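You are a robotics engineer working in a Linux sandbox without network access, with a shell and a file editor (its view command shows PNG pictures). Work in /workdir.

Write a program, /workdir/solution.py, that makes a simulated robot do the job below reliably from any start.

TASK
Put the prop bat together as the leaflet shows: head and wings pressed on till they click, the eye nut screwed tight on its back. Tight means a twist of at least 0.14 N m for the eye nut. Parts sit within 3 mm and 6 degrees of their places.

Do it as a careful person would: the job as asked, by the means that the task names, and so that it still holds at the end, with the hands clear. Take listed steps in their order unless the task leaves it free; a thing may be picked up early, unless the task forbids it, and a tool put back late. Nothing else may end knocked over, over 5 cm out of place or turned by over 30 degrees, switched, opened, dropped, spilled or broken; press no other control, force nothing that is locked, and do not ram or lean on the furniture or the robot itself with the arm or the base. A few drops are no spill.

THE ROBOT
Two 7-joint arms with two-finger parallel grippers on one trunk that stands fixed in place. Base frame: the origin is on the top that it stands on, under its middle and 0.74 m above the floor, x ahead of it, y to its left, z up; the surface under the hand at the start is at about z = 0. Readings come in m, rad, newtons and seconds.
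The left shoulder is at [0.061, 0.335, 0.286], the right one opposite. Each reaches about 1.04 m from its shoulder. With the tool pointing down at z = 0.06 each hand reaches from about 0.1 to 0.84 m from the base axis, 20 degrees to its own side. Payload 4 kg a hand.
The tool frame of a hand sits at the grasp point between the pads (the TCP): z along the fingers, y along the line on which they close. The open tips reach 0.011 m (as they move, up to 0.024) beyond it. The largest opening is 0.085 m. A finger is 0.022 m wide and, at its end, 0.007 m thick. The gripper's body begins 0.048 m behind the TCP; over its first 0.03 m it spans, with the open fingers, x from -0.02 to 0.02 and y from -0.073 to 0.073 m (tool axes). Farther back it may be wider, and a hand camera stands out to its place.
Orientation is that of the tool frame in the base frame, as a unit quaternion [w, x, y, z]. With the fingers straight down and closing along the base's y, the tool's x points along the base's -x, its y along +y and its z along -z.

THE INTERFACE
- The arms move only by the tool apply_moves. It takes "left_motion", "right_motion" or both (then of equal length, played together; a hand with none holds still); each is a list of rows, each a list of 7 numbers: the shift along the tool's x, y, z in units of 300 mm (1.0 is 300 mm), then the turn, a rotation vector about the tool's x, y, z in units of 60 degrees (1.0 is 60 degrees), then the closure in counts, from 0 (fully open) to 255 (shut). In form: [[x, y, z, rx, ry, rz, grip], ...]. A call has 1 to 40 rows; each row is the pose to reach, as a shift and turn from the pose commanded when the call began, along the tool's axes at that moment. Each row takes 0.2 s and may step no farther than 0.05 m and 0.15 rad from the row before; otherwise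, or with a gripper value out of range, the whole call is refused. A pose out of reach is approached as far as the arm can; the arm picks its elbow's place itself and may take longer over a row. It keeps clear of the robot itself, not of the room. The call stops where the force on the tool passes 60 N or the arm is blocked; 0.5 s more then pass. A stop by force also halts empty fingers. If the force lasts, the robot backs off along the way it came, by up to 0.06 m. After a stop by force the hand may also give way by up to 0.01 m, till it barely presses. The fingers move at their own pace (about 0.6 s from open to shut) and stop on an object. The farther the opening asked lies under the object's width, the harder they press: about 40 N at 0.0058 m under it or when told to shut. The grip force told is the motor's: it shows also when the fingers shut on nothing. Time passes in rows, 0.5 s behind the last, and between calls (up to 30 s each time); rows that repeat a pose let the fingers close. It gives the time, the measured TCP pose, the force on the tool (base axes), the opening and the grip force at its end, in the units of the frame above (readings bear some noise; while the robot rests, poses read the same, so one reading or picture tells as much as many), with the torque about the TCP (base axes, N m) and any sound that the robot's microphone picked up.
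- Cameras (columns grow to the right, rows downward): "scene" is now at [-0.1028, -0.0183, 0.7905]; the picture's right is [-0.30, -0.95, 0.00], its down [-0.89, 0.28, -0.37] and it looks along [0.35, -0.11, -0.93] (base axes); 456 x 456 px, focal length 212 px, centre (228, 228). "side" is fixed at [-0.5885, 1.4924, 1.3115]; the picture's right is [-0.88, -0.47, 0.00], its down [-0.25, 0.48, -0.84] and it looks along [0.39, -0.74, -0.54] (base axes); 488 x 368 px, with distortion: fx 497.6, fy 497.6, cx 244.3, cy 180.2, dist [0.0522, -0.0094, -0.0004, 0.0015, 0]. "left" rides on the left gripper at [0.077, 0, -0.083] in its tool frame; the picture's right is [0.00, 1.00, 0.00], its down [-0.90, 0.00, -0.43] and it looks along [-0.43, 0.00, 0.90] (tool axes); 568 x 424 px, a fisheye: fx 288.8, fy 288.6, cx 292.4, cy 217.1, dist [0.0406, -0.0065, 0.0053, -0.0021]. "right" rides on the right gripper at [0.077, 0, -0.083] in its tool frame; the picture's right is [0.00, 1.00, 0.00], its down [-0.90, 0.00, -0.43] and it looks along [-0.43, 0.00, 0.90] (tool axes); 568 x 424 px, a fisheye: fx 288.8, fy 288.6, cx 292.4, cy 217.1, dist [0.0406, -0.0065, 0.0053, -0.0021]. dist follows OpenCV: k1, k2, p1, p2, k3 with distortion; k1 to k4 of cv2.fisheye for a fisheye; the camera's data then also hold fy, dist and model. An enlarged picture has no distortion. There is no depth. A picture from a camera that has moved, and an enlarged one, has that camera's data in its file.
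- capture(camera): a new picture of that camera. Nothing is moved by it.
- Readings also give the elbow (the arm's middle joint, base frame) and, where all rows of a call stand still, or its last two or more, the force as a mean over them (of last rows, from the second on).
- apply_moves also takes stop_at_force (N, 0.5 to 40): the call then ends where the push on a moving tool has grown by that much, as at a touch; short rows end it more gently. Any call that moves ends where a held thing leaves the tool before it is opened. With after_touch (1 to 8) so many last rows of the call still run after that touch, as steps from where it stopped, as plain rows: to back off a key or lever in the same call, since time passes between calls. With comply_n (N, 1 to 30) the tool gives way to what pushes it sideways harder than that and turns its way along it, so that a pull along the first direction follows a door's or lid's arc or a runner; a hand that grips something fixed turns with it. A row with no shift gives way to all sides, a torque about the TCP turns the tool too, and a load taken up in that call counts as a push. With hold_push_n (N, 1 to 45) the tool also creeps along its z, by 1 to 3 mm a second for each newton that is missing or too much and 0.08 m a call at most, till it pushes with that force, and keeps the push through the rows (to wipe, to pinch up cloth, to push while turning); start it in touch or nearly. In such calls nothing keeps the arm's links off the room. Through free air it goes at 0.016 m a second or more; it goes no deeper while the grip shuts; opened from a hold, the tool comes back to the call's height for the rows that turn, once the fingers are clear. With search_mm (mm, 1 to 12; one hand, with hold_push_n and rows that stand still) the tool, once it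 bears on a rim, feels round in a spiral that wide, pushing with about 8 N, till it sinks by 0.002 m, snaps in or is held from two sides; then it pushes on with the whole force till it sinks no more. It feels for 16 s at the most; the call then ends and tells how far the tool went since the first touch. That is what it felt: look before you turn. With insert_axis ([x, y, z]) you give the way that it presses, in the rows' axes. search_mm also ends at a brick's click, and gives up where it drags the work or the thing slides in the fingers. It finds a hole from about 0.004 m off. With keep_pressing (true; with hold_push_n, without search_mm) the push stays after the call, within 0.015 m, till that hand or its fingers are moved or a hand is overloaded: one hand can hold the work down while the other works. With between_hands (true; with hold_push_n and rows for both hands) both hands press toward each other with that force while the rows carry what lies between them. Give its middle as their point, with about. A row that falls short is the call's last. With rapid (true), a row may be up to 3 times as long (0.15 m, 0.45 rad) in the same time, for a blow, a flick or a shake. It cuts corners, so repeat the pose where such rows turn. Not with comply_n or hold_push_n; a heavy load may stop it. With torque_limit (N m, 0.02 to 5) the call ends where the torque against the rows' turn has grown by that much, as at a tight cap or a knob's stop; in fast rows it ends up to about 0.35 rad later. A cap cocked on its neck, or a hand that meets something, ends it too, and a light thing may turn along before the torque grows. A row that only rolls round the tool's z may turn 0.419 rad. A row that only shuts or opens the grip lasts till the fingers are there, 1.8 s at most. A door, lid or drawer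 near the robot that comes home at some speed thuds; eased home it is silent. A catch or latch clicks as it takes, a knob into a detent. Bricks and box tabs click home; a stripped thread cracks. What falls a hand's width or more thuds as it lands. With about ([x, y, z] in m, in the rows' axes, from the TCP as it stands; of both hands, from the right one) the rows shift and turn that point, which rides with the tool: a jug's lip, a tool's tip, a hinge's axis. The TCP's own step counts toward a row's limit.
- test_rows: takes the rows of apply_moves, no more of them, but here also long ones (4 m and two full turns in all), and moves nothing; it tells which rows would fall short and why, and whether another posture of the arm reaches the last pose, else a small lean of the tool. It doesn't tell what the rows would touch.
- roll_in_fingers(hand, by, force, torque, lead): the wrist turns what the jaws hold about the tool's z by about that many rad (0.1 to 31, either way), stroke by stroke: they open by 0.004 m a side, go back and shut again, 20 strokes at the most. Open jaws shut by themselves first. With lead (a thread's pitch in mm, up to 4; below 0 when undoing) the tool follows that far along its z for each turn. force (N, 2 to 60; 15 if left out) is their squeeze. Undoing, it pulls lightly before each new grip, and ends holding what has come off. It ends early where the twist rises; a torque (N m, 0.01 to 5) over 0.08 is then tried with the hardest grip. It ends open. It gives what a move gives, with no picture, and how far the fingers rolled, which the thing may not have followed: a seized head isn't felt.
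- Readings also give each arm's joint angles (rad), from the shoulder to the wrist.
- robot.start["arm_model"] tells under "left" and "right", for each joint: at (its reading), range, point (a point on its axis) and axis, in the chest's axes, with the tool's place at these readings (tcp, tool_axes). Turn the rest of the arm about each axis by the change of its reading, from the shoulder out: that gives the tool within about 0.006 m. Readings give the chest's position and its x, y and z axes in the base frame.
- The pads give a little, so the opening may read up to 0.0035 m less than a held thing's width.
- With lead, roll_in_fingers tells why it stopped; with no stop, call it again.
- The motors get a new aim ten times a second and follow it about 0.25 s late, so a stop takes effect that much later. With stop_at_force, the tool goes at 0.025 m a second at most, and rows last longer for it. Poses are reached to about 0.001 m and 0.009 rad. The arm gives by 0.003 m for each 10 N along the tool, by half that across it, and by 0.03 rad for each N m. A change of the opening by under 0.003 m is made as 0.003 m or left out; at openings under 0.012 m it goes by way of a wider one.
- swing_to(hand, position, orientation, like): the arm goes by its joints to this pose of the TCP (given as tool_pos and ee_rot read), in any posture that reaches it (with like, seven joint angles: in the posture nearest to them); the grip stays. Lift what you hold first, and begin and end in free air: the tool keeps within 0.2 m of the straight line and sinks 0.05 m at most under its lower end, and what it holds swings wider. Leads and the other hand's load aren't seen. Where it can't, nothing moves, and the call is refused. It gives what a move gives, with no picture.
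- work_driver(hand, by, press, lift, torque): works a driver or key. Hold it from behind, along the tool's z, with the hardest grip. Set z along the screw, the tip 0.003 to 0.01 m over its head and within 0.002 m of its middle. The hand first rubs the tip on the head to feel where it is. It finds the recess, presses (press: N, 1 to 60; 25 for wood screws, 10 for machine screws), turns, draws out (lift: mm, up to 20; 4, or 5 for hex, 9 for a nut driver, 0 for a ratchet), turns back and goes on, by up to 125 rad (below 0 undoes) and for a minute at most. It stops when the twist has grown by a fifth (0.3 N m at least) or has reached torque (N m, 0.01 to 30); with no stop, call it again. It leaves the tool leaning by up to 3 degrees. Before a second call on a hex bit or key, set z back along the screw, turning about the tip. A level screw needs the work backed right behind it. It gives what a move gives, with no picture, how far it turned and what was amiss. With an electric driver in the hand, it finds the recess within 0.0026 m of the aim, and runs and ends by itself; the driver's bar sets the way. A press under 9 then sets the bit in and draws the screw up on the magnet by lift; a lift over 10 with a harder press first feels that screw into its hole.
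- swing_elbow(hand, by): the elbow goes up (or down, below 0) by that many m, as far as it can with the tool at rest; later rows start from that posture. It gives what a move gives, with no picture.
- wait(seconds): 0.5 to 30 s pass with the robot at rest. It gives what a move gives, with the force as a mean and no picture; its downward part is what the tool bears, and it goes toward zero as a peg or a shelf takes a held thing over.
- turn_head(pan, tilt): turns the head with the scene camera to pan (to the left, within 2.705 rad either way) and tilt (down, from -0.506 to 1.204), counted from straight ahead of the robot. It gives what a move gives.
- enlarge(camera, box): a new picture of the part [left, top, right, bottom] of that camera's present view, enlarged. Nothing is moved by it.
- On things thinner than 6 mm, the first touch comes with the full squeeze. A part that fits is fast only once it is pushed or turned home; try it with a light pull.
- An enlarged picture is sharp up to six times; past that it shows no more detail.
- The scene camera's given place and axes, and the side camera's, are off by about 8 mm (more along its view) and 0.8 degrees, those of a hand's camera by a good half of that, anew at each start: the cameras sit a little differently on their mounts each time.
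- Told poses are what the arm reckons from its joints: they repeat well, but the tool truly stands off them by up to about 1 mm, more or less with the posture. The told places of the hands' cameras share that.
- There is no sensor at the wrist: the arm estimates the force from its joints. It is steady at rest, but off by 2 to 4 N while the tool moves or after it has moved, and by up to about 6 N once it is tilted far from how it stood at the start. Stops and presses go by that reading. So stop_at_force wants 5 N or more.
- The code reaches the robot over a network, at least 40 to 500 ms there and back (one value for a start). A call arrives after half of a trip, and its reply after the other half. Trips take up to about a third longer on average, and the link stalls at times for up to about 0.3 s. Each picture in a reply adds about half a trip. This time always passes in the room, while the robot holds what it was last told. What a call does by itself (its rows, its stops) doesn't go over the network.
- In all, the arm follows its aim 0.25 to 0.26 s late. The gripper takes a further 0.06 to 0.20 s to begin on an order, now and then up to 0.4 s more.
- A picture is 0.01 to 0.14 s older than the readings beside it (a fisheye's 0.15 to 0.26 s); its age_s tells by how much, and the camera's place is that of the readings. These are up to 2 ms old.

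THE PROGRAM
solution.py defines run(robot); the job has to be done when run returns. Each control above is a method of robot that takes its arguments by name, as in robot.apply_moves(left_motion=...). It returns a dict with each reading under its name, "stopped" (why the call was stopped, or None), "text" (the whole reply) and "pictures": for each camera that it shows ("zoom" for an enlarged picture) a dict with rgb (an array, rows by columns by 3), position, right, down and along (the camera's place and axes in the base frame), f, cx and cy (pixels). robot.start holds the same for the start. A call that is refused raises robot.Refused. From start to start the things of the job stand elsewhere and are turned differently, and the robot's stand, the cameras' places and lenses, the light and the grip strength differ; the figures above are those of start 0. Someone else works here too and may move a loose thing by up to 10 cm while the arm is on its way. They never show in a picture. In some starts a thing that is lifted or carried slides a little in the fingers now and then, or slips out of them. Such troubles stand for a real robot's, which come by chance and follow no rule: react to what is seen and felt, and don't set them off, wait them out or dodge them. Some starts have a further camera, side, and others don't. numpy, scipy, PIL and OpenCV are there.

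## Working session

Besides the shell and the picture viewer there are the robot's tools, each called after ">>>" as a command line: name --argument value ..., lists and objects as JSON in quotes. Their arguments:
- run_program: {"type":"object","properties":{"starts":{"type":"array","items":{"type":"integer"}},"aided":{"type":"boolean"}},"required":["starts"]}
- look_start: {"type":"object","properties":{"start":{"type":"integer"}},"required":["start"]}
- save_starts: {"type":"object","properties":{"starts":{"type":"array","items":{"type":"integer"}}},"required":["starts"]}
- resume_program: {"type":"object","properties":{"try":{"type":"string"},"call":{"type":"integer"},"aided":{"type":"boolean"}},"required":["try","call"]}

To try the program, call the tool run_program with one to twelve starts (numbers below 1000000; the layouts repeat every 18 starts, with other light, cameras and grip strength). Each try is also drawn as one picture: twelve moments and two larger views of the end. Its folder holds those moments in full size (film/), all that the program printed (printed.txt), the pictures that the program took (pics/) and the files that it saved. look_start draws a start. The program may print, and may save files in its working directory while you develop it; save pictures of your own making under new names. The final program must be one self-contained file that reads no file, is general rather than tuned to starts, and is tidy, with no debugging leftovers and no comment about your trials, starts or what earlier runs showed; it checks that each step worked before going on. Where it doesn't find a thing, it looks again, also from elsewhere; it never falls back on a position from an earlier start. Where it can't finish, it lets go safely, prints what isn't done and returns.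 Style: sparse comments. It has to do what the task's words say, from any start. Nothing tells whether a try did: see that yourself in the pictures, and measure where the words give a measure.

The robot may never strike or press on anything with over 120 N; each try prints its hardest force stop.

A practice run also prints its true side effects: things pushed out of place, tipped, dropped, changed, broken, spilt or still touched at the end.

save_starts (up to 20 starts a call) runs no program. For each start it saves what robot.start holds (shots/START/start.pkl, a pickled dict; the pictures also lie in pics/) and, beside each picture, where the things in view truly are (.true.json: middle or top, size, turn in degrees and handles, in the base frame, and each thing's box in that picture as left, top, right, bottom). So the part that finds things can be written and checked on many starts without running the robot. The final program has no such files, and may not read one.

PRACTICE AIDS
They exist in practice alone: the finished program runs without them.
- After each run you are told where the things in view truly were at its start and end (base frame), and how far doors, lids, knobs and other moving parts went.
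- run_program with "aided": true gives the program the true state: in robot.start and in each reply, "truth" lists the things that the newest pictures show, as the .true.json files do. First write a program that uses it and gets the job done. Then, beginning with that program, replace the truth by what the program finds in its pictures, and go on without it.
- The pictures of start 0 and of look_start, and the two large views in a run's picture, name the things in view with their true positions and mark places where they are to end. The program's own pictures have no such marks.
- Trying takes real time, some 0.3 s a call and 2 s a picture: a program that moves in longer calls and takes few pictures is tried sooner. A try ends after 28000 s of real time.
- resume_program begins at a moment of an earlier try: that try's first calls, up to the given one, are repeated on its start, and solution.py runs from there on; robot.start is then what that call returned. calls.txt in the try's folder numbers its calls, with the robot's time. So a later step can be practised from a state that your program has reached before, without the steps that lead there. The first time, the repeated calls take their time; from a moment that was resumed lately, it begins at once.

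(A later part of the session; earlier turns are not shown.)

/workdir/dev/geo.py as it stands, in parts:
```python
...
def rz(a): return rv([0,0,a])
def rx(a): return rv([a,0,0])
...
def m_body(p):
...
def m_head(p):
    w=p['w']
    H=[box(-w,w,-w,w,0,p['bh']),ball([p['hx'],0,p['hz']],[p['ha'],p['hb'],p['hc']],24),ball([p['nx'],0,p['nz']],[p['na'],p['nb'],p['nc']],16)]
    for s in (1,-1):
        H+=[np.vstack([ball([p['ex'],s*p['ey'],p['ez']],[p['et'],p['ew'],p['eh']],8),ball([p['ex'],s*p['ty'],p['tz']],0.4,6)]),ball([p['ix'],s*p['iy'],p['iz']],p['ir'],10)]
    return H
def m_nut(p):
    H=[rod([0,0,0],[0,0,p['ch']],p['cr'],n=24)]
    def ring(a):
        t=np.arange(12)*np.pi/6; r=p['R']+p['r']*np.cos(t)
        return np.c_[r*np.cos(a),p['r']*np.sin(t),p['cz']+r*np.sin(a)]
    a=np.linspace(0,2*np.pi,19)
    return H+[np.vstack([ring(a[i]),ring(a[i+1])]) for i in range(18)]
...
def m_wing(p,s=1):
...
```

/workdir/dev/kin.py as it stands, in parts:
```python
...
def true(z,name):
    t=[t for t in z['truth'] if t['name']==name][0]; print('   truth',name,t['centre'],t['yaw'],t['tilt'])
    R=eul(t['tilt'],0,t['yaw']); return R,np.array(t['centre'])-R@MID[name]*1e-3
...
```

```bash
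cd /workdir && cat dev/base.py dev/kin.py dev/geo.py dev/sheet.py
```

```text
import numpy as np, cv2, pickle, time
from scipy.spatial.transform import Rotation as Rot

def q2R(q):
    return Rot.from_quat([q[1],q[2],q[3],q[0]]).as_matrix()
def R2q(R):
    x,y,z,w=Rot.from_matrix(R).as_quat(); return [float(w),float(x),float(y),float(z)]
def rz(a): return Rot.from_rotvec([0,0,a]).as_matrix()
def ry(a): return Rot.from_rotvec([0,a,0]).as_matrix()
def rx(a): return Rot.from_rotvec([a,0,0]).as_matrix()
DOWN=np.diag([-1.,1,-1])
CAMP=np.array([0.077,0,-0.083])
CAMR=np.array([[0,1,0],[-0.902,0,-0.4314],[-0.4314,0,0.902]]).T
class Arm:
    def __init__(s,robot,name):
        s.r=robot; s.n=name; s.last=robot.start
        s.p=np.array(robot.start[name+'_tool_pos']); s.R=q2R(robot.start[name+'_ee_rot']); s.g=0
    def rows(s,p,R,g=None,step=0.045,turn=0.14,hold=0):
        d=s.R.T@(np.array(p)-s.p); rv=Rot.from_matrix(s.R.T@R).as_rotvec()
        n=int(max(1,np.ceil(np.linalg.norm(d)/step),np.ceil(np.linalg.norm(rv)/turn)))
        g=s.g if g is None else g
        rows=[[*map(float,d*k/n/0.3),*map(float,rv*k/n/(np.pi/3)),g] for k in range(1,n+1)]
        return rows+[rows[-1]]*hold
    def go(s,p,R=None,g=None,step=0.045,turn=0.14,hold=0,**kw):
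        R=s.R if R is None else R
        rows=s.rows(p,R,g,step,turn,hold)
        o=s.r.apply_moves(**{s.n+'_motion':rows},**kw)
        s.last=o
        if g is not None: s.g=g
        if o['stopped']:
            print('STOP',o['stopped']); s.sync(o)
        else:
            s.p=np.array(p,float); s.R=R
            e=np.linalg.norm(np.array(o[s.n+'_tool_pos'])-s.p)
            if 'short' in o['text']: print('short',round(e,4),s.p.round(3),tail(o)); s.sync(o)
        return o
    def sync(s,o):
        s.p=np.array(o[s.n+'_tool_pos']); s.R=q2R(o[s.n+'_ee_rot'])
    def swing(s,p,R,**kw):
        o=s.r.swing_to(hand=s.n,position=[float(v) for v in p],orientation=R2q(R),**kw)
        s.p=np.array(p,float); s.R=R; s.last=o
        return o
def look_pose(target,dist,az,el):
    # camera looks at target along heading az, el below the horizon
    along=np.array([np.cos(az)*np.cos(el),np.sin(az)*np.cos(el),-np.sin(el)])
    right=np.array([-np.sin(az),np.cos(az),0]); down=np.cross(along,right)
    C=np.array([right,down,along]).T
    u,_,v=np.linalg.svd(CAMR); R=C@(u@v).T
    return np.array(target)-dist*along-R@CAMP,R
def project(c,P):
    P=np.atleast_2d(P)-np.array(c['position'])
    x=P@np.array(c['right']); y=P@np.array(c['down']); z=P@np.array(c['along'])
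    if c.get('model')=='fisheye':
        r=np.hypot(x,y)+1e-12; t=np.arctan2(r,z); k=c['dist']
        td=t*(1+k[0]*t**2+k[1]*t**4+k[2]*t**6+k[3]*t**8)
        return np.c_[c['cx']+c['f']*td*x/r,c['cy']+c['fy']*td*y/r]
    return np.c_[c['cx']+c['f']*x/z,c['cy']+c.get('fy',c['f'])*y/z]
def hand_cam(A,o=None):
    c=dict(A.r.start['pictures'][A.n]) if 'pictures' in A.r.start and A.n in A.r.start['pictures'] else dict(f=288.8,cx=292.4,cy=217.1,fy=288.6,dist=[0.0406,-0.0065,0.0053,-0.0021],model='fisheye')
    C=A.R@CAMR
    c.update(position=A.p+A.R@CAMP,right=C[:,0],down=C[:,1],along=C[:,2])
    return c
SHOTS=[]
def zoom(A,P,half,tag=''):
    c=hand_cam(A); u,v=project(c,P)[0]
    h=half/np.linalg.norm(np.array(P)-c['position'])*c['f']
    o=A.r.enlarge(camera=A.n,box=[int(max(0,u-h)),int(max(0,v-h)),int(min(568,u+h)),int(min(424,v+h))])
    z=dict(o['pictures']['zoom']); z['tag']=tag; z['tool']=(A.p.copy(),A.R.copy()); z['truth']=o.get('truth'); z['arm']=A.n
    SHOTS.append(z)
    return z
def dump():
    pickle.dump(SHOTS,open('shots.pkl','wb'))
def skew(a): return np.array([[0,-a[2],a[1]],[a[2],0,-a[0]],[-a[1],a[0],0]])
class Kin:
    def __init__(s,start,name):
        m=start['arm_model'][name]; C=np.array(start['chest axes']).T; o=np.array(start['chest position'])
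        s.at=np.array(m['at']); s.lim=np.array(m['range']); s.P=np.array(m['point'])@C.T+o
        s.A=np.array(m['axis'])@C.T; s.A/=np.linalg.norm(s.A,axis=1)[:,None]
        s.tcp=C@m['tcp']+o; s.R0=Rot.from_matrix(C@np.array(m['tool_axes']).T).as_matrix()
        s.K=[skew(a) for a in s.A]; s.K2=[k@k for k in s.K]; s.sg=-s.A[0][2]
    def fk(s,q):
        R=np.eye(3); t=np.zeros(3); P=[];A=[]
        for i in range(7):
            P.append(R@s.P[i]+t); A.append(R@s.A[i]); d=q[i]-s.at[i]
            R=R@(np.eye(3)+np.sin(d)*s.K[i]+(1-np.cos(d))*s.K2[i]); t=P[-1]-R@s.P[i]
        return R@s.tcp+t,R@s.R0,np.array(P),np.array(A)
    def ik(s,p,R,q,pull=0.3):
        q=np.array(q,float)
        for it in range(60):
            t,Rt,P,A=s.fk(q); e=np.r_[p-t,0.3*Rot.from_matrix(R@Rt.T).as_rotvec()]
            J=np.vstack([np.cross(A,t-P).T,0.3*A.T]); Ji=J.T@np.linalg.inv(J@J.T+1e-4*np.eye(6))
            z=np.zeros(7); z[2]=-pull*q[2]*(it<40)
            dq=Ji@e+z-Ji@(J@z); q+=dq*min(1,0.4/(abs(dq).max()+1e-9))
        return (q+np.pi)%(2*np.pi)-np.pi,np.linalg.norm(e)
    def best(s,p,R):
        w=p-0.31*R[:,2]-s.P[0]; q=[-s.sg*np.arctan2(w[1],w[0]),0.5,0,1.6,0,1.0,0]
        return s.ik(np.array(p),R,q)
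def tip(g): return 0.0108+np.sqrt(0.0575**2-(g/2-0.0057)**2)-0.044
def cnt(g): return int(round(np.clip((0.0852-g)/0.000336,0,255)))
def tail(o): return ' | '.join(l for l in o['text'].split('\n') if not l.startswith(('time_s','left_','right_','chest','head pan','left joints','right joints')))
def rep(A,o,tag=''):
    n=A.n; print(tag,o['time_s'],np.round(np.array(o[n+'_tool_pos'])*1e3,1),'F',o[n+'_force'],'T',o[n+'_torque'],'gap',o[n+'_finger_gap'],o[n+'_gripper_force'],'q7',o[n+'_joint angles'][6],tail(o)[:400])
def swing(A,p,R):
    q,e=Kin(START,A.n).best(np.array(p),R)
    print('swing',np.round(q,2),round(e,4))
    return A.swing(p,R,like=[float(v) for v in np.clip(q,-3.03,3.03)])
def toolR(y,z):
    y=np.array(y,float); z=np.array(z,float); return np.array([np.cross(y,z),y,z]).T
def eul(*a): return Rot.from_euler('xyz',a,degrees=True).as_matrix()
def snap(A,P=None,half=0.05,tag=''):
    return zoom(A,A.p+A.R@[0,0,0.025] if P is None else P,half,tag)
MID={'bat head':[5.4,0,24.9],'eye nut':[0,0,18.2],'bat body':[-1.6,0,41.6],'left bat wing':[-3.5,63.5,8],'right bat wing':[-3.5,-63.5,8]}
def true(z,name):
    t=[t for t in z['truth'] if t['name']==name][0]; print('   truth',name,t['centre'],t['yaw'],t['tilt'])
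    R=eul(t['tilt'],0,t['yaw']); return R,np.array(t['centre'])-R@MID[name]*1e-3
def grasp(R,t,c,n,u,th,gap,depth,side=0,flip=1):
    n=np.array(n,float);u=np.array(u,float); th=np.radians(th)
    z=-(np.cos(th)*u+np.sin(th)*np.array([0,1,0])); G=toolR(n*flip,z)
    g=np.array(c)*1e-3-(tip(gap)-depth)*z+side*np.cross(n,z)
    return t+R@g,R@G
def carry(A,p,R,h=0.12):
    A.go(np.r_[A.p[:2],max(h,A.p[2])]); A.go(np.r_[p[:2],h],R)
import numpy as np, cv2, pickle, sys
from scipy.spatial import ConvexHull
from scipy.spatial.transform import Rotation as Rot
from scipy.ndimage import map_coordinates, gaussian_filter1d
def rv(v): return Rot.from_rotvec(v).as_matrix()
def rz(a): return rv([0,0,a])
def rx(a): return rv([a,0,0])
def box(x0,x1,y0,y1,z0,z1): return np.array([[x,y,z] for x in (x0,x1) for y in (y0,y1) for z in (z0,z1)],float)
def ball(c,r,n=20):
    a=np.arange(n)*2*np.pi/n; b=np.linspace(-np.pi/2,np.pi/2,n//2+1)[1:-1]
    p=[[np.cos(u)*np.cos(v),np.sin(u)*np.cos(v),np.sin(v)] for u in a for v in b]+[[0,0,1],[0,0,-1]]
    return np.array(c)+np.array(p)*r
def rod(a,b,r,r2=None,n=12):
    a=np.array(a,float); b=np.array(b,float); d=(b-a)/np.linalg.norm(b-a)
    u=np.cross(d,[0,0,1] if abs(d[2])<0.9 else [0,1,0]); u/=np.linalg.norm(u); v=np.cross(d,u)
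    t=np.arange(n)*2*np.pi/n; c=np.outer(np.cos(t),u)+np.outer(np.sin(t),v)
    return np.vstack([a+r*c,b+(r if r2 is None else r2)*c])
class Model:
    def __init__(s,hulls,skip=()):
        s.V=np.vstack(hulls)*1e-3; s.parts=[]; E=[];N=[];H=[]; o=0
        for k,p in enumerate(hulls):
            h=ConvexHull(p); s.parts.append(o+h.vertices)
            if k not in skip:
              for i,(tri,nb) in enumerate(zip(h.simplices,h.neighbors)):
                for j in range(3):
                    if nb[j]>i and h.equations[i,:3]@h.equations[nb[j],:3]<0.99999:
                        E.append([o+tri[(j+1)%3],o+tri[(j+2)%3]]); N.append([h.equations[i,:3],h.equations[nb[j],:3]]); H.append(k)
            o+=len(p)
        s.E=np.array(E); s.N=np.array(N); s.H=np.array(H)
def proj(c,P):
    Q=(P-c['p'])@c['R']
    return Q[:,:2]/Q[:,2:]*c['f']+c['c']
def mask(m,c,R,t,shape):
    M=np.zeros(shape,np.uint8); uv=proj(c,m.V@R.T+t)
    for ix in m.parts:
        cv2.fillConvexPoly(M,cv2.convexHull(np.round(uv[ix]*16).astype(np.int32)),1,cv2.LINE_8,4)
    return M
def contour(m,c,R,t,shape,gap=4):
    e=R.T@(c['p']-t); a=m.V[m.E[:,0]]; b=m.V[m.E[:,1]]
    f=np.einsum('ijk,ik->ij',m.N,e-a)>0; ix=np.nonzero(f[:,0]!=f[:,1])[0]
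    ua=proj(c,a[ix]@R.T+t); ub=proj(c,b[ix]@R.T+t); L=np.linalg.norm(ub-ua,axis=1)+1e-9; cum=np.cumsum(L)
    s=np.arange(gap/2,cum[-1],gap); k=np.searchsorted(cum,s); al=1-(cum[k]-s)/L[k]; ix=ix[k]
    P=a[ix]+al[:,None]*(b[ix]-a[ix]); uv=proj(c,P@R.T+t)
    d=(ub-ua)[k]/L[k,None]; n=np.c_[d[:,1],-d[:,0]]
    out=proj(c,(P+1e-4*m.N[ix].sum(1))@R.T+t)-uv; n*=np.sign((n*out).sum(1))[:,None]
    M=mask(m,c,R,t,shape); q=np.round(uv+2.2*n).astype(int)
    ok=(q>=3).all(1)&(q[:,0]<shape[1]-3)&(q[:,1]<shape[0]-3)
    ok[ok]=M[q[ok,1],q[ok,0]]==0
    return ix[ok],al[ok],uv[ok],n[ok]
def cam(z):
    R=np.array([z['right'],z['down'],z['along']]).T; R=Rot.from_matrix(R).as_matrix()
    return dict(p=np.array(z['position']),R=R,f=z['f'],c=np.array([z['cx'],z['cy']])-0.5)
def edges(img,uv,n,w,pol=True):
    s=np.arange(-w-4,w+4.01,0.5); q=uv[:,None]+s[None,:,None]*n[:,None]
    pr=np.stack([map_coordinates(img[:,:,k],[q[...,1],q[...,0]],order=1,mode='nearest') for k in range(3)],-1)
    g=gaussian_filter1d(pr,2.0,axis=1,order=1)*2
    lum=g.mean(-1); ch=g-lum[...,None]
    st=np.sqrt((np.maximum(lum,-0.3*lum) if pol else lum)**2+9*(ch**2).sum(-1))
    sc=st*np.exp(-0.5*(s/w)**2*1.5); sc[:,:8]=0; sc[:,-8:]=0
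    pk=(st>=np.roll(st,1,1))&(st>=np.roll(st,-1,1)); sc=sc*pk
    k=sc.argmax(1).clip(1,len(s)-2); i=np.arange(len(k)); a,b,c=st[i,k-1],st[i,k],st[i,k+1]
    return s[k]+0.25*(a-c)/np.minimum(a-2*b+c,-1e-9), b*(sc.max(1)>0)
def m_body(p):
    g=lambda k:p[k]
    H=[ball([p['tx'],0,p['tz']],[p['ta'],p['tb'],p['tc']],28),
       box(20,p['fx'],-p['fw'],p['fw'],p['fz0'],p['fz1']),
       box(p['sx']-p['sw'],p['sx']+p['sw'],-p['sy'],p['sy'],p['sz0'],p['sz1']),
       box(p['px']-p['pw'],p['px']+p['pw'],-p['pw'],p['pw'],p['fz0']+1,p['pz']),
       rod([p['bx'],0,65],[p['bx'],0,p['bz']],p['br'],n=24)]
    for s in (1,-1):
        H+=[box(p['qx']-p['pw'],p['qx']+p['pw'],s*p['qy']-p['pw'],s*p['qy']+p['pw'],p['sz0']+1,p['qz']),
            rod([-32,s*p['l0y'],p['l0z']],[p['l1x'],s*p['l1y'],p['l1z']],p['lr']),rod([p['l1x'],s*p['l1y'],p['l1z']],[p['l2x'],s*p['l2y'],p['l2z']],p['lr'])]
    H+=[rod([p['bx'],0,70],[p['bx'],0,p['uz']],p['ur'],n=16),rod([0,0,0],[0,0,p['dh']],p['dr'],n=48),rod([0,0,5],[0,0,50],p['pr'],n=16)]
    return H
def m_disc(p): return [rod([0,0,0],[0,0,p['dh']],48,n=48)]
def m_head(p):
    w=p['w']
    H=[box(-w,w,-w,w,0,p['bh']),ball([p['hx'],0,p['hz']],[p['ha'],p['hb'],p['hc']],24),ball([p['nx'],0,p['nz']],[p['na'],p['nb'],p['nc']],16)]
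    for s in (1,-1):
        H+=[np.vstack([ball([p['ex'],s*p['ey'],p['ez']],[p['et'],p['ew'],p['eh']],8),ball([p['ex'],s*p['ty'],p['tz']],0.4,6)]),ball([p['ix'],s*p['iy'],p['iz']],p['ir'],10)]
    return H
def m_nut(p):
    H=[rod([0,0,0],[0,0,p['ch']],p['cr'],n=24)]
    def ring(a):
        t=np.arange(12)*np.pi/6; r=p['R']+p['r']*np.cos(t)
        return np.c_[r*np.cos(a),p['r']*np.sin(t),p['cz']+r*np.sin(a)]
    a=np.linspace(0,2*np.pi,19)
    return H+[np.vstack([ring(a[i]),ring(a[i+1])]) for i in range(18)]
NW=15
def m_wing(p,s=1):
    H=[box(-p['w'],p['w'],-p['w'],p['w'],0,p['h'])]
    O=np.array([[p[f'x{i}'],p[f'y{i}']] for i in range(NW)]); W=np.array([p['wx'],p['wy']])
    def slab(Q): return np.array([[x,y,z] for x,y in Q for z in (0,p['th'])])
    for i in range(NW-2): H.append(slab([W,O[i],O[i+1]]))
    H+=[rod([p['a0'],8,p['az']],[p['a1x'],p['a1y'],p['az']],p['ar']),rod([p['a1x'],p['a1y'],p['az']],[*W,p['az']],p['ar']),rod([*W,p['rz']],[p['cx'],p['cy'],p['rz']],p['rr']),
        *[rod([*W,p['rz']],[p[f'r{i}x'],p[f'r{i}y'],p['rz']],p['rr'],n=8) for i in range(3)],rod([p['r2x'],p['r2y'],p['rz']],[p['r3x'],p['r3y'],p['rz']],p['rr'],n=8),
        slab([O[0],[p['a0'],p['y0']],[p['a1x'],p['a1y']]]),slab([O[0],W,[p['a1x'],p['a1y']]])]
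    return [h*[1,s,1] for h in H]
import sys,pickle,cv2,numpy as np
def sheet(ims,cols,size=None,gamma=0.7,tags=None):
    out=[]
    for i,im in enumerate(ims):
        if size: im=cv2.resize(im,(size,int(size*im.shape[0]/im.shape[1])),interpolation=cv2.INTER_AREA)
        im=(255*(im/255.)**gamma).astype(np.uint8).copy()
        if tags: cv2.putText(im,str(tags[i]),(4,16),0,0.5,(255,255,0),1)
        out.append(im)
    h=max(i.shape[0] for i in out); w=max(i.shape[1] for i in out)
    rows=(len(out)+cols-1)//cols
    S=np.zeros((rows*h,cols*w,3),np.uint8)
    for i,im in enumerate(out):
        r,c=divmod(i,cols); S[r*h:r*h+im.shape[0],c*w:c*w+im.shape[1]]=im
    return S[:,:,::-1]
if __name__=='__main__':
    S=pickle.load(open(sys.argv[1],'rb'))
    idx=eval(sys.argv[2]); cols=int(sys.argv[3]); size=int(sys.argv[4])
    cv2.imwrite('/tmp/a.png',sheet([S[i]['rgb'] for i in idx],cols,size,tags=[f"{i} {S[i].get('tag','')}" for i in idx]))
```

```bash
cd /workdir && cat dev/fitgeo.py && python3 -c "
import pickle
g=pickle.load(open('dev/geo.pkl','rb'))
for k,v in g.items():
    print(k, {a:round(float(b),2) for a,b in v.items()} if isinstance(v,dict) else v)
" ; cat dev/e5.py dev/e6.py dev/e7.py dev/e4.py
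```

```text
import sys; sys.path.insert(0,'dev')
from geo import *
import json,os
S=pickle.load(open('runs/004_start11/shots.pkl','rb'))
P={'body':dict(tx=-3,tz=56,ta=39.5,tb=20,tc=18,fx=58,fw=9,fz0=45,fz1=50,sx=9,sw=9,sy=41,sz0=48,sz1=54,px=49,pw=3.5,pz=58,bx=-12,bz=76,br=9,qx=9,qy=32,qz=62,l0y=8,l0z=54,l1x=-50,l1y=17,l1z=50,l2x=-61,l2y=14,l2z=48,lr=2.2,uz=83,ur=3,dh=8,dr=48,pr=4),
'head':dict(w=8,bh=13,hx=1.5,hz=22,ha=14,hb=14.5,hc=13,nx=17,nz=19,na=7,nb=7,nc=6,ex=-2,ey=9.5,ez=33,et=3,ew=6.5,eh=6.5,ty=17,tz=50,ix=12.5,iy=7,iz=27,ir=3),
'nut':dict(ch=8,cr=8.5,R=12,r=3,cz=22)}
O=[(-33.9,9.2),(-26,24),(-25,42),(-31,53),(-43.9,63),(-27,73),(-21.2,84),(-22.7,98),(-27.3,107),(-9,105.5),(0.4,109.4),(8,121),(13.9,137.4),(30.5,101.8),(32.5,62)]
P['wing']=dict(h=16,rz=2.6,rr=1.3,r0x=-44,r0y=61.2,r1x=-28.5,r1y=104,r2x=28,r2y=99.5,r3x=11.5,r3y=135.5,w=8,wx=31,wy=59,th=2.5,a0=3,az=3,a1x=12.7,a1y=30.6,ar=3,cx=39.5,cy=60.2,**{f'{a}{i}':o[j] for i,o in enumerate(O) for j,a in enumerate('xy')})
def pose(c,yaw,tilt,mid):
    R=rz(np.radians(yaw))@rx(np.radians(tilt)); return [R,np.array(c)-R@np.array(mid)*1e-3]
OB={'head':('head',m_head,pose([0.188,-0.031,0.016],-84,71,[5.5,0,25]),range(0,9)),
'nut':('nut',m_nut,pose([0.285,-0.032,0.006],-148,102,[0,0,18.5]),range(9,19)),
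'lw':('wing',m_wing,pose([0.424,-0.277,0.008],28,0,[-2.5,63.5,8]),range(19,24)),
'rw':('wing',lambda p:m_wing(p,-1),pose([0.188,-0.196,0.008],52,0,[-2.5,-63.5,8]),range(24,28)),
'body':('body',m_body,pose([0.323,0.11,0.042],158,0,[-1.5,0,42]),range(28,35))}
he=np.zeros(6)
if os.path.exists('dev/geo.pkl') and len(sys.argv)>2:
    P0,poses,he=pickle.load(open('dev/geo.pkl','rb'))
    for k in P: P[k].update({a:b for a,b in P0[k].items() if a in P[k]})
    for k in OB: OB[k][2][:]=poses[k]
if len(sys.argv)>3:
    b=P['body']
    for k in 'tz fz0 fz1 sz0 sz1 pz bz qz l0z l1z l2z uz'.split(): b[k]+=1.8
    b.update(qz=66,pz=60,uz=83); OB['body'][2][1][2]-=0.0018
    P['wing'].update(ar=3,az=3.5,a0=2.5,a1x=11,a1y=29,wx=29.5,wy=58,x13=28,x12=11.5)
def hc(c,he): return dict(c,p=c['p']+c['R']@he[:3],R=c['R']@rv(he[3:]))
IM=[np.log(cv2.GaussianBlur(z['rgb'].astype(np.float32),(0,0),1.0)+12) for z in S]
keys=[(g,k) for g in P for k in P[g]]; ki={k:i for i,k in enumerate(keys)}; ng=len(keys); on=list(OB)
for it,wmm in enumerate(eval(sys.argv[1])):
    nx=ng+6+6*len(OB); A=np.zeros((nx,nx)); B=np.zeros(nx); st=[]
    for oi,name in enumerate(on):
        g,fn,(R,t),views=OB[name]; m=Model(fn(P[g]))
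        dV={k:(np.vstack(fn(dict(P[g],**{k:P[g][k]+0.01})))*1e-3-m.V)/0.01 for k in P[g]}
        rr=[]
        for i in views:
            c0=cam(S[i]); c=hc(c0,he); ix,al,uv,n=contour(m,c,R,t,(568,568)); pm=c['f']/np.linalg.norm(t-c['p'])*1e-3
            d,s=edges(IM[i],uv,n,max(3,wmm*pm),name!='nut')
            pt=lambda V:V[m.E[ix,0]]*(1-al[:,None])+V[m.E[ix,1]]*al[:,None]
            X=pt(m.V); J=np.zeros((len(d),nx)); f=lambda c,R,t,X:((proj(c,X@R.T+t)-uv)*n).sum(1)/pm
            if wmm<=2.5:
              for k in P[g]: J[:,ki[g,k]]=f(c,R,t,X+pt(dV[k])*0.01)/0.01
            for j in range(6):
                e=np.zeros(6); e[j]=1e-5
                J[:,ng+j]=f(hc(c0,he+e),R,t,X)/1e-5*(1e-3 if j<3 else 1e-2)
                J[:,ng+6+6*oi+j]=f(c,R@rv(e[3:]),t+e[:3],X)/1e-5*(1e-3 if j<3 else 1e-2)
            r=d/pm; w=np.minimum(s/0.03,1)/(1+(r/(0.25*wmm))**2)
            if wmm<=1.5:
                K=np.linalg.solve(n.T@(n*w[:,None])+np.eye(2)*1.0,(n*w[:,None]).T); r=r-n@(K@r)
                w=np.minimum(s/0.03,1)/(1+(r/0.15)**2); K=np.linalg.solve(n.T@(n*w[:,None])+np.eye(2)*3.0,(n*w[:,None]).T)
                r=d/pm; W=np.diag(w)-(n*w[:,None])@K; A+=J.T@W@J; B+=J.T@W@r; rr.append(np.median(abs(r-n@(K@r)))); continue
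            A+=J.T@(J*w[:,None]); B+=J.T@(w*r); rr.append(np.median(abs(r)))
        st.append(f'{name} {np.mean(rr):.2f}')
    D=np.r_[np.full(ng,1.0),np.full(nx-ng,0.05)]
    for oi,name in enumerate(on):
        if name in('body','lw','rw'): D[ng+6+6*oi+3:ng+6+6*oi+5]=1e7
    x=np.linalg.solve(A+np.diag(D),B)
    for k,i in ki.items(): P[k[0]][k[1]]+=x[i]
    he=he+x[ng:ng+6]*np.repeat([1e-3,1e-2],3)
    for oi,name in enumerate(on):
        e=x[ng+6+6*oi:][:6]; ps=OB[name][2]; ps[0]=ps[0]@rv(e[3:]*1e-2); ps[1]=ps[1]+e[:3]*1e-3
print(st,he[:3]*1e3,np.degrees(he[3:]))
pickle.dump((P,{k:OB[k][2] for k in OB},he),open('dev/geo.pkl','wb'))
for g in P: print(g,{k:round(float(v),2) for k,v in P[g].items()})
for k in OB: print(k,(OB[k][2][1]*1e3).round(2),Rot.from_matrix(OB[k][2][0]).as_euler('xyz',degrees=True).round(2))
from sheet import sheet
out={}
for name in on:
    g,fn,(R,t),views=OB[name]; m=Model(fn(P[g]))
    for i in views:
        im=S[i]['rgb'].copy()
        for u in contour(m,hc(cam(S[i]),he),R,t,(568,568),3)[2]: cv2.circle(im,tuple(np.round(u).astype(int).tolist()),1,(0,255,0),-1)
        out[i]=im
cv2.imwrite('/tmp/a.png',sheet([out[i] for i in (19,21,23,30,31,33)],3,500))
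def run(robot):
    global START; START=robot.start
    A=Arm(robot,'right'); L=Arm(robot,'left')
    o=L.go([0.35,0.5,0.4],DOWN)
    A.go([0.33,-0.2,0.3]); z=snap(A,np.array([0.35,-0.1,0]),0.1); R,t=true(z,'bat head')
    HN=[0.967,0,-0.255]; HU=[0.255,0,0.967]; HC=[5.5,0,21.3]
    p,G=grasp(R,t,HC,HN,HU,36,0.037,0.006,flip=-1)
    swing(A,p+[0,0,0.2],G); A.go(p-0.05*G[:,2],g=cnt(0.052),hold=2); R,t=true(snap(A,t,0.06,'pre'),'bat head')
    p,G=grasp(R,t,HC,HN,HU,36,0.037,0.006,flip=-1)
    rep(A,A.go(p,G,step=0.02,hold=1),'down'); rep(A,A.go(A.p,g=255),'shut'); true(snap(A,tag='shut'),'bat head')
    A.go(A.p+[0,0,0.05]); true(snap(A,tag='up'),'bat head')
    R2=eul(0,0,25); t2=np.array([0.32,-0.1,0]); p,G=grasp(R2,t2,HC,HN,HU,36,0.037,0.006,flip=-1)
    A.go(p+[0,0,0.05],G); A.go(p+[0,0,0.005],hold=1); true(snap(A,tag='upright'),'bat head')
    rep(A,A.go(p-[0,0,0.005],step=0.002,stop_at_force=5),'place'); print(p)
    A.go(A.p,g=cnt(0.052)); A.go(A.p-0.05*G[:,2],hold=2); R,t=true(snap(A,t2,0.06,'placed'),'bat head')
    R=eul(0,0,np.degrees(np.arctan2(R[1,0],R[0,0])))
    p,G=grasp(R,t,HC,HN,HU,0,0.037,0.006,flip=-1)
    A.go(A.p+[0,0,0.03]); A.go(p-0.06*G[:,2],G); rep(A,A.go(p,step=0.02,hold=1),'down');  rep(A,A.go(A.p,g=255),'shut'); true(snap(A,tag='shut'),'bat head')
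    A.go(A.p+[0,0,0.14]); z=snap(A,np.array([0.272,0.119,0.04]),0.1); Rb,tb=true(z,'bat body')
    ts=tb+Rb@[0.049,0,0.052]; p,G=grasp(Rb,ts,HC,HN,HU,0,0.037,0.006,flip=-1)
    A.go(p+[0,0,0.08],G); rep(A,A.go(p+[0,0,0.014],hold=3),'hover'); z=snap(A,None,0.07,'hover'); true(z,'bat head'); true(z,'bat body'); print(p,ts+Rb@MID['bat head']*1e-3)
    for k in range(14):
        o=A.go(p+[0,0,0.010-0.002*k],hold=1); rep(A,o,f'cmd {10-2*k}')
        if o['right_force'][2]>35 or 'snap' in o['text']: break
    z=snap(A,None,0.07,'pressed'); true(z,'bat head'); true(z,'bat body')
    rep(A,A.go(p,hold=1),'relax'); rep(A,A.go(A.p,g=cnt(0.045)),'open'); A.go(A.p-0.06*G[:,2],hold=1); z=snap(A,ts,0.07,'after'); true(z,'bat head'); true(z,'bat body')
    dump()
def run(robot):
    global START; START=robot.start
    A=Arm(robot,'right'); L=Arm(robot,'left')
    o=L.go([0.35,0.5,0.4],DOWN)
    A.go([0.33,-0.2,0.3]); z=snap(A,np.array([0.42,-0.12,0]),0.1); R,t=true(z,'eye nut')
    N=[1,0,0]; U=[0,0,1]; C=[0,0,21.5]
    def low(p,G,g): return min((p+G@[x,y,tip(g)])[2] for x in(-.011,.011) for y in (-g/2,g/2))
    for flip in (1,):
        p,G=grasp(R,t,C,N,U,56,0.029,0.0032,side=0.008,flip=flip); print(low(p,G,0.029),G)
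    swing(A,p+[0,0,0.2],G); A.go(p+[0,0,0.04],g=cnt(0.040),hold=2); R,t=true(snap(A,t,0.06,'pre'),'eye nut')
    p,G=grasp(R,t,C,N,U,56,0.029,0.0032,side=0.008,flip=flip)
    rep(A,A.go(p+[0,0,0.002],G,step=0.02,hold=1),'down'); rep(A,A.go(p,hold=1),'down'); print(p); rep(A,A.go(A.p,g=255),'shut'); true(snap(A,tag='shut'),'eye nut')
    A.go(A.p+[0,0,0.05]); true(snap(A,tag='up'),'eye nut')
    R2=eul(0,0,-150); t2=np.array([0.27,-0.03,0]); p,G=grasp(R2,t2,C,N,U,56,0.029,0.0032,side=0.008,flip=flip)
    A.go(A.p+[0,0,0.05]); A.go(p+[0,0,0.08],G); A.go(p+[0,0,0.005],hold=1); true(snap(A,tag='upright'),'eye nut')
    rep(A,A.go(p-[0,0,0.005],step=0.002,stop_at_force=5),'place'); print(p)
    A.go(A.p,g=cnt(0.045)); A.go(A.p+[0,0,0.05],hold=2); R,t=true(snap(A,t2,0.06,'placed'),'eye nut')
    R=eul(0,0,-150); G=toolR([0,-1,0],[0,0,-1]); g=np.array([0,0,0.011+tip(0.006)]); p=t+R@g
    A.go(A.p+[0,0,0.03]); A.go(p+[0,0,0.06],R@G,g=cnt(0.025)); rep(A,A.go(p,step=0.02,hold=1),'down');  rep(A,A.go(A.p,g=255),'shut'); true(snap(A,tag='shut'),'eye nut')
    A.go(A.p+[0,0,0.12]); z=snap(A,np.array([0.272,0.119,0.04]),0.1); Rb,tb=true(z,'bat body'); true(z,'eye nut')
    ts=tb+Rb@[-0.012,0,0.077]; p=ts+g
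    A.go(p+[0,0,0.05]); rep(A,A.go(p+[0,0,0.010],hold=3),'hover'); z=snap(A,None,0.07,'hover'); true(z,'eye nut'); true(z,'bat body'); print(p,ts)
    for k in range(8):
        o=A.go(p+[0,0,0.007-0.0015*k],hold=1); rep(A,o,f'cmd {7-1.5*k}')
        if o['right_force'][2]>5: break
    z=snap(A,None,0.07,'on'); true(z,'eye nut'); true(z,'bat body')
    dump()
def run(robot):
    A=Arm(robot,'right'); A.g=255
    def roll(a,g=255,dz=0,step=0.4,hold=0,**kw):
        n=max(1,int(np.ceil(abs(a)/step))); rows=[[0,0,dz*k/n/0.3,0,0,a*k/n/(np.pi/3),g] for k in range(1,n+1)]
        o=robot.apply_moves(right_motion=rows+rows[-1:]*hold,**kw); A.sync(o); return o
    def see(tag=''):
        z=snap(A,None,0.07,tag); t={t['name']:t for t in z['truth']}; print('     ',t['eye nut']['centre'][2],t['bat body']['yaw'],t['bat body']['tilt'],'rel',(t['eye nut']['yaw']-t['bat body']['yaw']+180)%360-180, 'tool',round(np.degrees(np.arctan2(-A.R[1,0],-A.R[0,0])),1))
    def grip(g): A.g=g; return robot.apply_moves(right_motion=[[0,0,0,0,0,0,g]])
    A.g=cnt(0.04); roll(-2*np.pi+0.01,cnt(0.04)); rep(A,grip(255),'regrip')
    for push in range(5):
        rep(A,roll(0,dz=0.003,step=0.1,hold=3),f'push'); 
        for k in range(3):
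            rep(A,roll(0.2,step=0.05,hold=3),f'fwd {k}'); see()
    rep(A,roll(0,dz=-0.015,step=0.1,hold=3),f'ease');
    rep(A,grip(cnt(0.04)),'open'); see()
    dump()
def run(robot):
    global START; START=robot.start
    A=Arm(robot,'right'); L=Arm(robot,'left')
    o=L.go([0.35,0.5,0.4],DOWN)
    Rw=eul(0,0,27.6); tw=np.array([0.4571,-0.3316,0]); Rb=eul(0,0,157.8); tb=np.array([0.3209,0.1094,0])
    G=toolR([1,0,0],[0,0,-1]); g=np.array([0,0.001,0.0055+tip(0.016)])
    print(G)
    A.go([0.35,-0.3,0.3]); swing(A,tw+Rw@g+[0,0,0.2],Rw@G)
    A.go(tw+Rw@g+[0,0,0.05],g=cnt(0.032),hold=2); z=snap(A,tw+Rw@[0,0.06,0],0.09,'pre'); print([t for t in z['truth'] if 'left bat' in t['name']])
    rep(A,A.go(tw+Rw@g,step=0.02,hold=1),'down')
    rep(A,A.go(A.p,g=255),'shut'); snap(A,tag='shut')
    rep(A,A.go(A.p+[0,0,0.15],hold=1),'up'); snap(A,None,0.12,tag='up')
    ts=tb+Rb@[0.008,0.031,0.0575]
    swing(A,ts+Rb@g+[0,0,0.1],Rb@G)
    rep(A,A.go(ts+Rb@g+[0,0,0.014],hold=3),'hover'); z=snap(A,None,0.06,tag='hover');  print([t for t in z['truth'] if 'left bat' in t['name'] or 'body' in t['name']]); snap(A,None,0.12,tag='hover')
    for k in range(22):
        o=A.go(ts+Rb@g+[0,0,0.010-0.001*k],hold=1); rep(A,o,f'cmd {10-k}')
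        if o['right_force'][2]>30: break
    z=snap(A,None,0.06,tag='pressed'); print([t for t in z['truth'] if 'left bat' in t['name'] or 'body' in t['name']])
    A.sync(o); rep(A,A.go(A.p+[0,0,0.0],hold=1),'relax')
    rep(A,A.go(A.p,g=cnt(0.028)),'open'); A.go(A.p+[0,0,0.06],hold=1); z=snap(A,ts,0.1,'after'); print([t for t in z['truth'] if 'left bat' in t['name'] or 'body' in t['name']])
    dump()Traceback (most recent call last):
  File "<string>", line 4, in <module>
    for k,v in g.items():
               ^^^^^^^
AttributeError: 'tuple' object has no attribute 'items'
```

View /workdir/start0/pics/000_scene.png

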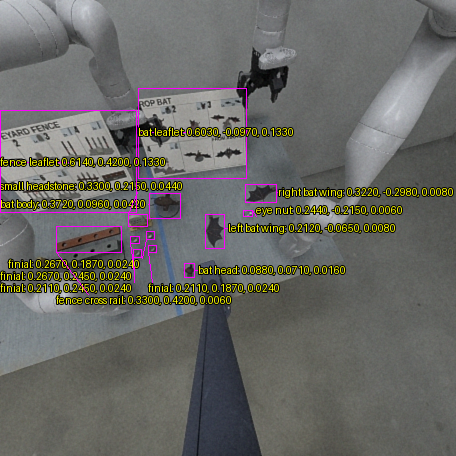

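View /workdir/start0/pics/000_right.png

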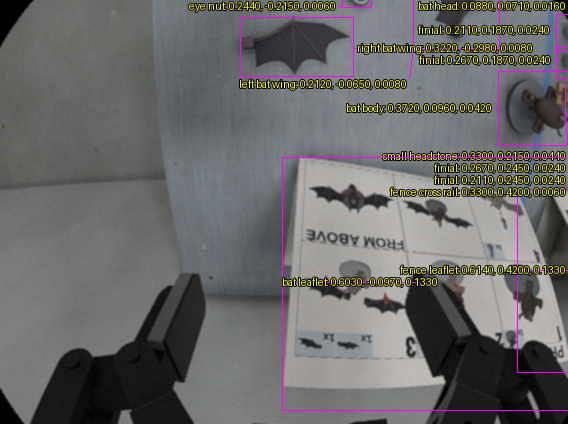

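View /workdir/start0/pics/000_side.png

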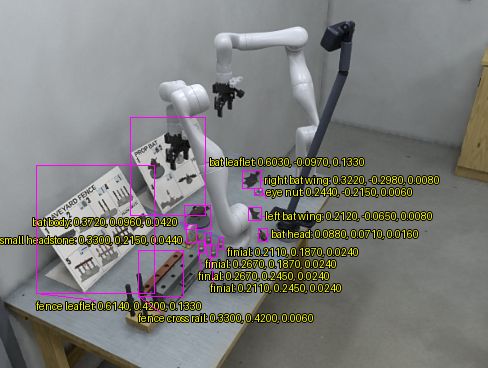

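```bash
cd /workdir && python3 -c "
import pickle
P,poses,he=pickle.load(open('dev/geo.pkl','rb'))
for k,v in P.items():
    print(k, {a:round(float(b),1) for a,b in v.items()})
import json,glob
for s in range(18):
    T={}
    for f in glob.glob(f'shots/{s}/pics/*.true.json'):
        j=json.load(open(f))
        L=j if isinstance(j,list) else j.get('things',j)
        for t in L: T[t['name']+('' if t['name'] not in ('finial',) else str(t.get('centre')))]=t
    st=pickle.load(open(f'shots/{s}/start.pkl','rb'))
    print(s,list(st['pictures']),' | '.join(f\"{n[:9]} {T[n]['centre'][0]:.3f},{T[n]['centre'][1]:.3f} {T[n]['yaw']}\" for n in ['bat body','bat head','left bat wing','right bat wing','eye nut','bat leaflet'] if n in T), 'R',st['right_tool_pos'],'L',st['left_tool_pos'])
print(list(T.values())[:3]); print(st.keys())
"
```

```text
body {'tx': -4.0, 'tz': 58.0, 'ta': 38.6, 'tb': 19.7, 'tc': 17.7, 'fx': 57.3, 'fw': 8.8, 'fz0': 46.0, 'fz1': 51.1, 'sx': 8.0, 'sw': 8.6, 'sy': 39.3, 'sz0': 51.8, 'sz1': 57.2, 'px': 48.8, 'pw': 3.1, 'pz': 60.6, 'bx': -12.0, 'bz': 76.8, 'br': 7.9, 'qx': 7.9, 'qy': 30.9, 'qz': 66.6, 'l0y': 7.0, 'l0z': 55.3, 'l1x': -49.8, 'l1y': 16.9, 'l1z': 54.0, 'l2x': -59.7, 'l2y': 14.0, 'l2z': 50.0, 'lr': 2.0, 'uz': 82.7, 'ur': 2.8, 'dh': 11.1, 'dr': 47.8, 'pr': 3.8}
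head {'w': 7.7, 'bh': 11.1, 'hx': 1.9, 'hz': 22.3, 'ha': 14.9, 'hb': 16.0, 'hc': 13.0, 'nx': 15.8, 'nz': 18.6, 'na': 8.0, 'nb': 7.5, 'nc': 6.0, 'ex': -1.2, 'ey': 10.1, 'ez': 33.5, 'et': 3.6, 'ew': 7.9, 'eh': 6.8, 'ty': 15.4, 'tz': 49.2, 'ix': 13.2, 'iy': 7.4, 'iz': 27.0, 'ir': 3.0}
nut {'ch': 7.6, 'cr': 8.5, 'R': 11.4, 'r': 3.0, 'cz': 21.5}
wing {'h': 15.1, 'rz': 1.5, 'rr': 1.7, 'r0x': -44.3, 'r0y': 61.1, 'r1x': -28.8, 'r1y': 104.1, 'r2x': 26.8, 'r2y': 99.9, 'r3x': 10.3, 'r3y': 134.5, 'w': 7.7, 'wx': 29.1, 'wy': 60.1, 'th': 2.1, 'a0': 2.2, 'az': 2.8, 'a1x': 8.9, 'a1y': 29.7, 'ar': 4.4, 'cx': 37.1, 'cy': 59.4, 'x0': -33.8, 'y0': 8.3, 'x1': -25.8, 'y1': 28.5, 'x2': -25.4, 'y2': 39.5, 'x3': -29.9, 'y3': 49.1, 'x4': -43.7, 'y4': 61.3, 'x5': -28.2, 'y5': 70.9, 'x6': -22.0, 'y6': 80.7, 'x7': -24.4, 'y7': 93.3, 'x8': -28.9, 'y8': 103.8, 'x9': -10.1, 'y9': 103.5, 'x10': -1.6, 'y10': 107.3, 'x11': 4.4, 'y11': 114.4, 'x12': 11.4, 'y12': 135.0, 'x13': 28.5, 'y13': 99.2, 'x14': 31.0, 'y14': 63.0}
0 ['scene', 'right', 'left', 'side'] bat body 0.372,0.096 -109.0 | bat head 0.088,0.071 66.0 | left bat  0.212,-0.065 85.0 | right bat 0.322,-0.298 179.0 | eye nut 0.244,-0.215 155.0 | bat leafl 0.603,-0.097 -98.0 R [0.4539, -0.2992, 0.3386] L [0.4523, 0.0822, 0.2714]
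1 ['scene', 'right', 'left', 'side'] bat body 0.272,0.119 90.0 | bat head 0.348,-0.105 25.0 | left bat  0.191,-0.168 129.0 | right bat 0.361,-0.257 91.0 | eye nut 0.425,-0.127 -87.0 | bat leafl 0.605,0.060 -89.0 R [0.4161, -0.3504, 0.3339] L [0.4565, 0.0559, 0.37]
2 ['scene', 'right', 'left', 'side'] bat body 0.150,-0.225 -1.0 | bat head 0.323,-0.244 -115.0 | left bat  0.176,-0.455 -134.0 | right bat 0.290,-0.072 164.0 | eye nut 0.310,-0.425 90.0 | bat leafl 0.554,-0.225 -84.0 R [0.4342, -0.6139, 0.2972] L [0.458, -0.0422, 0.3633]
3 ['scene', 'right', 'left', 'side'] bat body 0.233,-0.095 -126.0 | bat head 0.171,0.217 -60.0 | left bat  0.268,-0.287 166.0 | right bat 0.366,0.088 136.0 | eye nut 0.415,-0.087 87.0 | bat leafl 0.596,-0.071 -86.0 R [0.4517, -0.3022, 0.3114] L [0.4546, 0.0719, 0.3678]
4 ['scene', 'right', 'left', 'side'] bat body 0.428,-0.182 -72.0 | bat head 0.363,-0.019 10.0 | left bat  0.229,-0.154 23.0 | right bat 0.100,0.052 178.0 | eye nut 0.210,-0.336 -116.0 | bat leafl 0.617,0.007 -91.0 R [0.5035, -0.483, 0.3234] L [0.4558, -0.0567, 0.37]
5 ['scene', 'right', 'left', 'side'] bat body 0.393,-0.239 -21.0 | bat head 0.245,0.061 92.0 | left bat  0.133,-0.138 108.0 | right bat 0.123,0.114 2.0 | eye nut 0.404,-0.044 -89.0 | bat leafl 0.597,-0.042 -91.0 R [0.3957, -0.3733, 0.2866] L [0.4568, 0.0532, 0.3702]
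6 ['scene', 'right', 'left', 'side'] bat body 0.203,-0.557 -119.0 | bat head 0.341,-0.530 75.0 | left bat  0.106,-0.717 112.0 | right bat 0.198,-0.333 -158.0 | eye nut 0.373,-0.668 -26.0 | bat leafl 0.596,-0.521 -89.0 R [0.3725, -0.5026, 0.3351] L [0.5368, -0.0854, 0.2738]
7 ['scene', 'right', 'left', 'side'] bat body 0.351,-0.086 -83.0 | bat head 0.372,0.059 174.0 | left bat  0.186,-0.155 -180.0 | right bat 0.348,0.193 92.0 | eye nut 0.301,0.077 175.0 | bat leafl 0.578,0.067 -87.0 R [0.4371, -0.1432, 0.3495] L [0.4101, 0.2077, 0.3005]
8 ['scene', 'right', 'left', 'side'] bat body 0.103,-0.185 136.0 | bat head 0.295,-0.099 20.0 | left bat  0.293,-0.266 -116.0 | right bat 0.287,0.018 -131.0 | eye nut 0.219,-0.114 77.0 | bat leafl 0.593,-0.122 -95.0 R [0.3645, -0.5191, 0.3531] L [0.4596, -0.0169, 0.3696]
9 ['scene', 'right', 'left', 'side'] bat body 0.277,0.160 34.0 | bat head 0.358,-0.043 -77.0 | left bat  0.163,-0.174 -178.0 | right bat 0.415,-0.159 1.0 | eye nut 0.289,-0.273 -6.0 | bat leafl 0.626,-0.155 -91.0 R [0.4697, -0.274, 0.2755] L [0.4542, 0.0725, 0.3659]
10 ['scene', 'right', 'left', 'side'] bat body 0.188,0.023 -11.0 | bat head 0.302,0.044 169.0 | left bat  0.165,-0.140 -145.0 | right bat 0.395,-0.138 95.0 | eye nut 0.399,0.002 -163.0 | bat leafl 0.598,-0.070 -89.0 R [0.409, -0.2103, 0.3668] L [0.4408, 0.1327, 0.3213]
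11 ['scene', 'right', 'left', 'side'] bat body 0.323,0.110 158.0 | bat head 0.188,-0.031 -84.0 | left bat  0.424,-0.277 28.0 | right bat 0.188,-0.196 52.0 | eye nut 0.285,-0.032 -148.0 | bat leafl 0.615,0.061 -93.0 R [0.47, -0.3523, 0.3039] L [0.4552, 0.0591, 0.3697]
12 ['scene', 'right', 'left', 'side'] bat body 0.383,-0.009 -91.0 | bat head 0.276,0.037 110.0 | left bat  0.123,-0.186 40.0 | right bat 0.220,0.174 -61.0 | eye nut 0.419,-0.221 -157.0 | bat leafl 0.563,0.006 -89.0 R [0.4738, -0.2664, 0.3126] L [0.4361, 0.1461, 0.3375]
13 ['scene', 'right', 'left', 'side'] bat body 0.378,-0.144 -117.0 | bat head 0.341,0.234 19.0 | left bat  0.195,-0.065 -4.0 | right bat 0.343,0.096 -167.0 | eye nut 0.163,-0.273 -132.0 | bat leafl 0.607,0.050 -91.0 R [0.4606, -0.2897, 0.3179] L [0.4483, 0.1026, 0.2649]
14 ['scene', 'right', 'left', 'side'] bat body 0.171,0.148 174.0 | bat head 0.375,0.145 -93.0 | left bat  0.086,-0.189 -174.0 | right bat 0.412,0.008 50.0 | eye nut 0.132,-0.013 -120.0 | bat leafl 0.624,-0.066 -92.0 R [0.3646, -0.0915, 0.3387] L [0.4519, 0.3029, 0.3191]
15 ['scene', 'right', 'left', 'side'] bat body 0.244,-0.166 175.0 | bat head 0.257,0.097 101.0 | left bat  0.293,-0.002 -85.0 | right bat 0.126,0.152 -131.0 | eye nut 0.326,-0.283 35.0 | bat leafl 0.571,-0.157 -105.0 R [0.3595, -0.2861, 0.3537] L [0.457, 0.0529, 0.3703]
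16 ['scene', 'right', 'left', 'side'] bat body 0.165,-0.004 -101.0 | bat head 0.250,0.148 48.0 | left bat  0.401,-0.140 -2.0 | right bat 0.125,0.193 -9.0 | eye nut 0.200,-0.256 -86.0 | bat leafl 0.618,-0.071 -89.0 R [0.4292, -0.1628, 0.3169] L [0.4374, 0.142, 0.3326]
17 ['scene', 'right', 'left', 'side'] bat body 0.237,-0.123 -178.0 | bat head 0.346,0.085 -48.0 | left bat  0.241,-0.312 -105.0 | right bat 0.224,0.053 166.0 | eye nut 0.357,-0.111 -133.0 | bat leafl 0.566,-0.030 -93.0 R [0.5421, -0.4899, 0.2689] L [0.5407, 0.0574, 0.3001]
[{'name': 'bat body', 'centre': [0.237, -0.123, 0.042], 'size': [0.119, 0.096, 0.083], 'yaw': -178.0, 'tilt': 0, 'foot_top_z': [0.0, 0.083], 'box': [82, -120, 212, -5]}, {'name': 'bat head', 'centre': [0.346, 0.085, 0.016], 'size': [0.036, 0.035, 0.05], 'yaw': -48.0, 'tilt': 71, 'foot_top_z': [-0.009, 0.041], 'box': [305, -20, 339, 17]}, {'name': 'left bat wing', 'centre': [0.241, -0.312, 0.008], 'size': [0.079, 0.143, 0.016], 'yaw': -105.0, 'tilt': 0, 'foot_top_z': [0.0, 0.016], 'box': [8, -80, 101, 41]}]
dict_keys(['stopped', 'text', 'time_s', 'left_tool_pos', 'left_ee_rot', 'left_force', 'left_torque', 'left_finger_gap', 'left_gripper_force', 'left_joint angles', 'left_elbow', 'right_tool_pos', 'right_ee_rot', 'right_force', 'right_torque', 'right_finger_gap', 'right_gripper_force', 'right_joint angles', 'right_elbow', 'chest position', 'chest axes', 'head pan, tilt', 'pictures', 'arm_model'])
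```

```bash
cd /workdir && cat > dev/layouts.py <<'EOF'
import sys; sys.path.insert(0,'/workdir/dev')
import json,glob,pickle,numpy as np,cv2
from geo import *
P,_,_=pickle.load(open('/workdir/dev/geo.pkl','rb'))
MID={'bat head':[5.3,0,24.7],'eye nut':[0,0,18.7],'bat body':[-1.6,0,42],'left bat wing':[-4.3,63.5,7.7],'right bat wing':[-4.3,-63.5,7.7]}
def things(s):
    T={}
    for f in glob.glob(f'/workdir/shots/{s}/pics/*.true.json'):
        j=json.load(open(f)); L=j if isinstance(j,list) else j.get('things',j)
        for t in L: T[t['name']+('' if t['name'] in MID else str(t.get('centre')))]=t
    return T
def pose(t):
    R=rz(np.radians(t['yaw']))@rx(np.radians(t['tilt'])); return R,np.array(t['centre'])-R@MID[t['name']]*1e-3
HU={'bat body':m_body(P['body']),'bat head':m_head(P['head']),'eye nut':m_nut(P['nut']),'left bat wing':m_wing(P['wing']),'right bat wing':m_wing(P['wing'],-1)}
if __name__=='__main__':
  ims=[]
  for s in range(18):
    k=330; im=np.full((260,500,3),235,np.uint8); px=lambda p:np.round(np.c_[200-p[:,1]*k,240-p[:,0]*k]).astype(np.int32)
    for y in (0.33,0,-0.33): cv2.circle(im,tuple(px(np.array([[0.06*(y!=0),y]]))[0].tolist()),int(0.05*k),(120,120,120),-1)
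    for y in (0.33,-0.33): cv2.circle(im,tuple(px(np.array([[0.06,y]]))[0].tolist()),int(0.24*k),(120,120,220),1); cv2.circle(im,tuple(px(np.array([[0.06,y]]))[0].tolist()),int(0.70*k),(120,220,120),1)
    for n,t in things(s).items():
        if n in MID:
            R,o=pose(t)
            for h in HU[n]: cv2.fillConvexPoly(im,cv2.convexHull(px(h*1e-3@R.T+o)),{'bat body':(30,60,110),'bat head':(0,0,200),'eye nut':(0,160,0),'left bat wing':(200,60,0),'right bat wing':(0,0,0)}[n])
            if n=='bat body':
                for w,sg in (('left bat wing',1),('right bat wing',-1)):
                    for h in HU[w]: cv2.polylines(im,[cv2.convexHull(px((h+[8,31*sg,58])*1e-3@R.T+o))],True,(150,150,150))
        else:
            R=rz(np.radians(t['yaw'])); a,b,_=np.array(t['size'])/2
            cv2.polylines(im,[px(np.array([[a,b,0],[a,-b,0],[-a,-b,0],[-a,b,0]])@R.T+t['centre'])],True,(180,0,180))
    cv2.putText(im,str(s),(4,20),0,0.7,(0,0,0),2); cv2.rectangle(im,(0,0),(499,259),(0,0,0))
    ims.append(im)
  cv2.imwrite('/tmp/a.png',np.vstack([np.hstack(ims[i:i+3]) for i in range(0,18,3)]))
EOF
python3 dev/layouts.py
```

```text
(no output)
```

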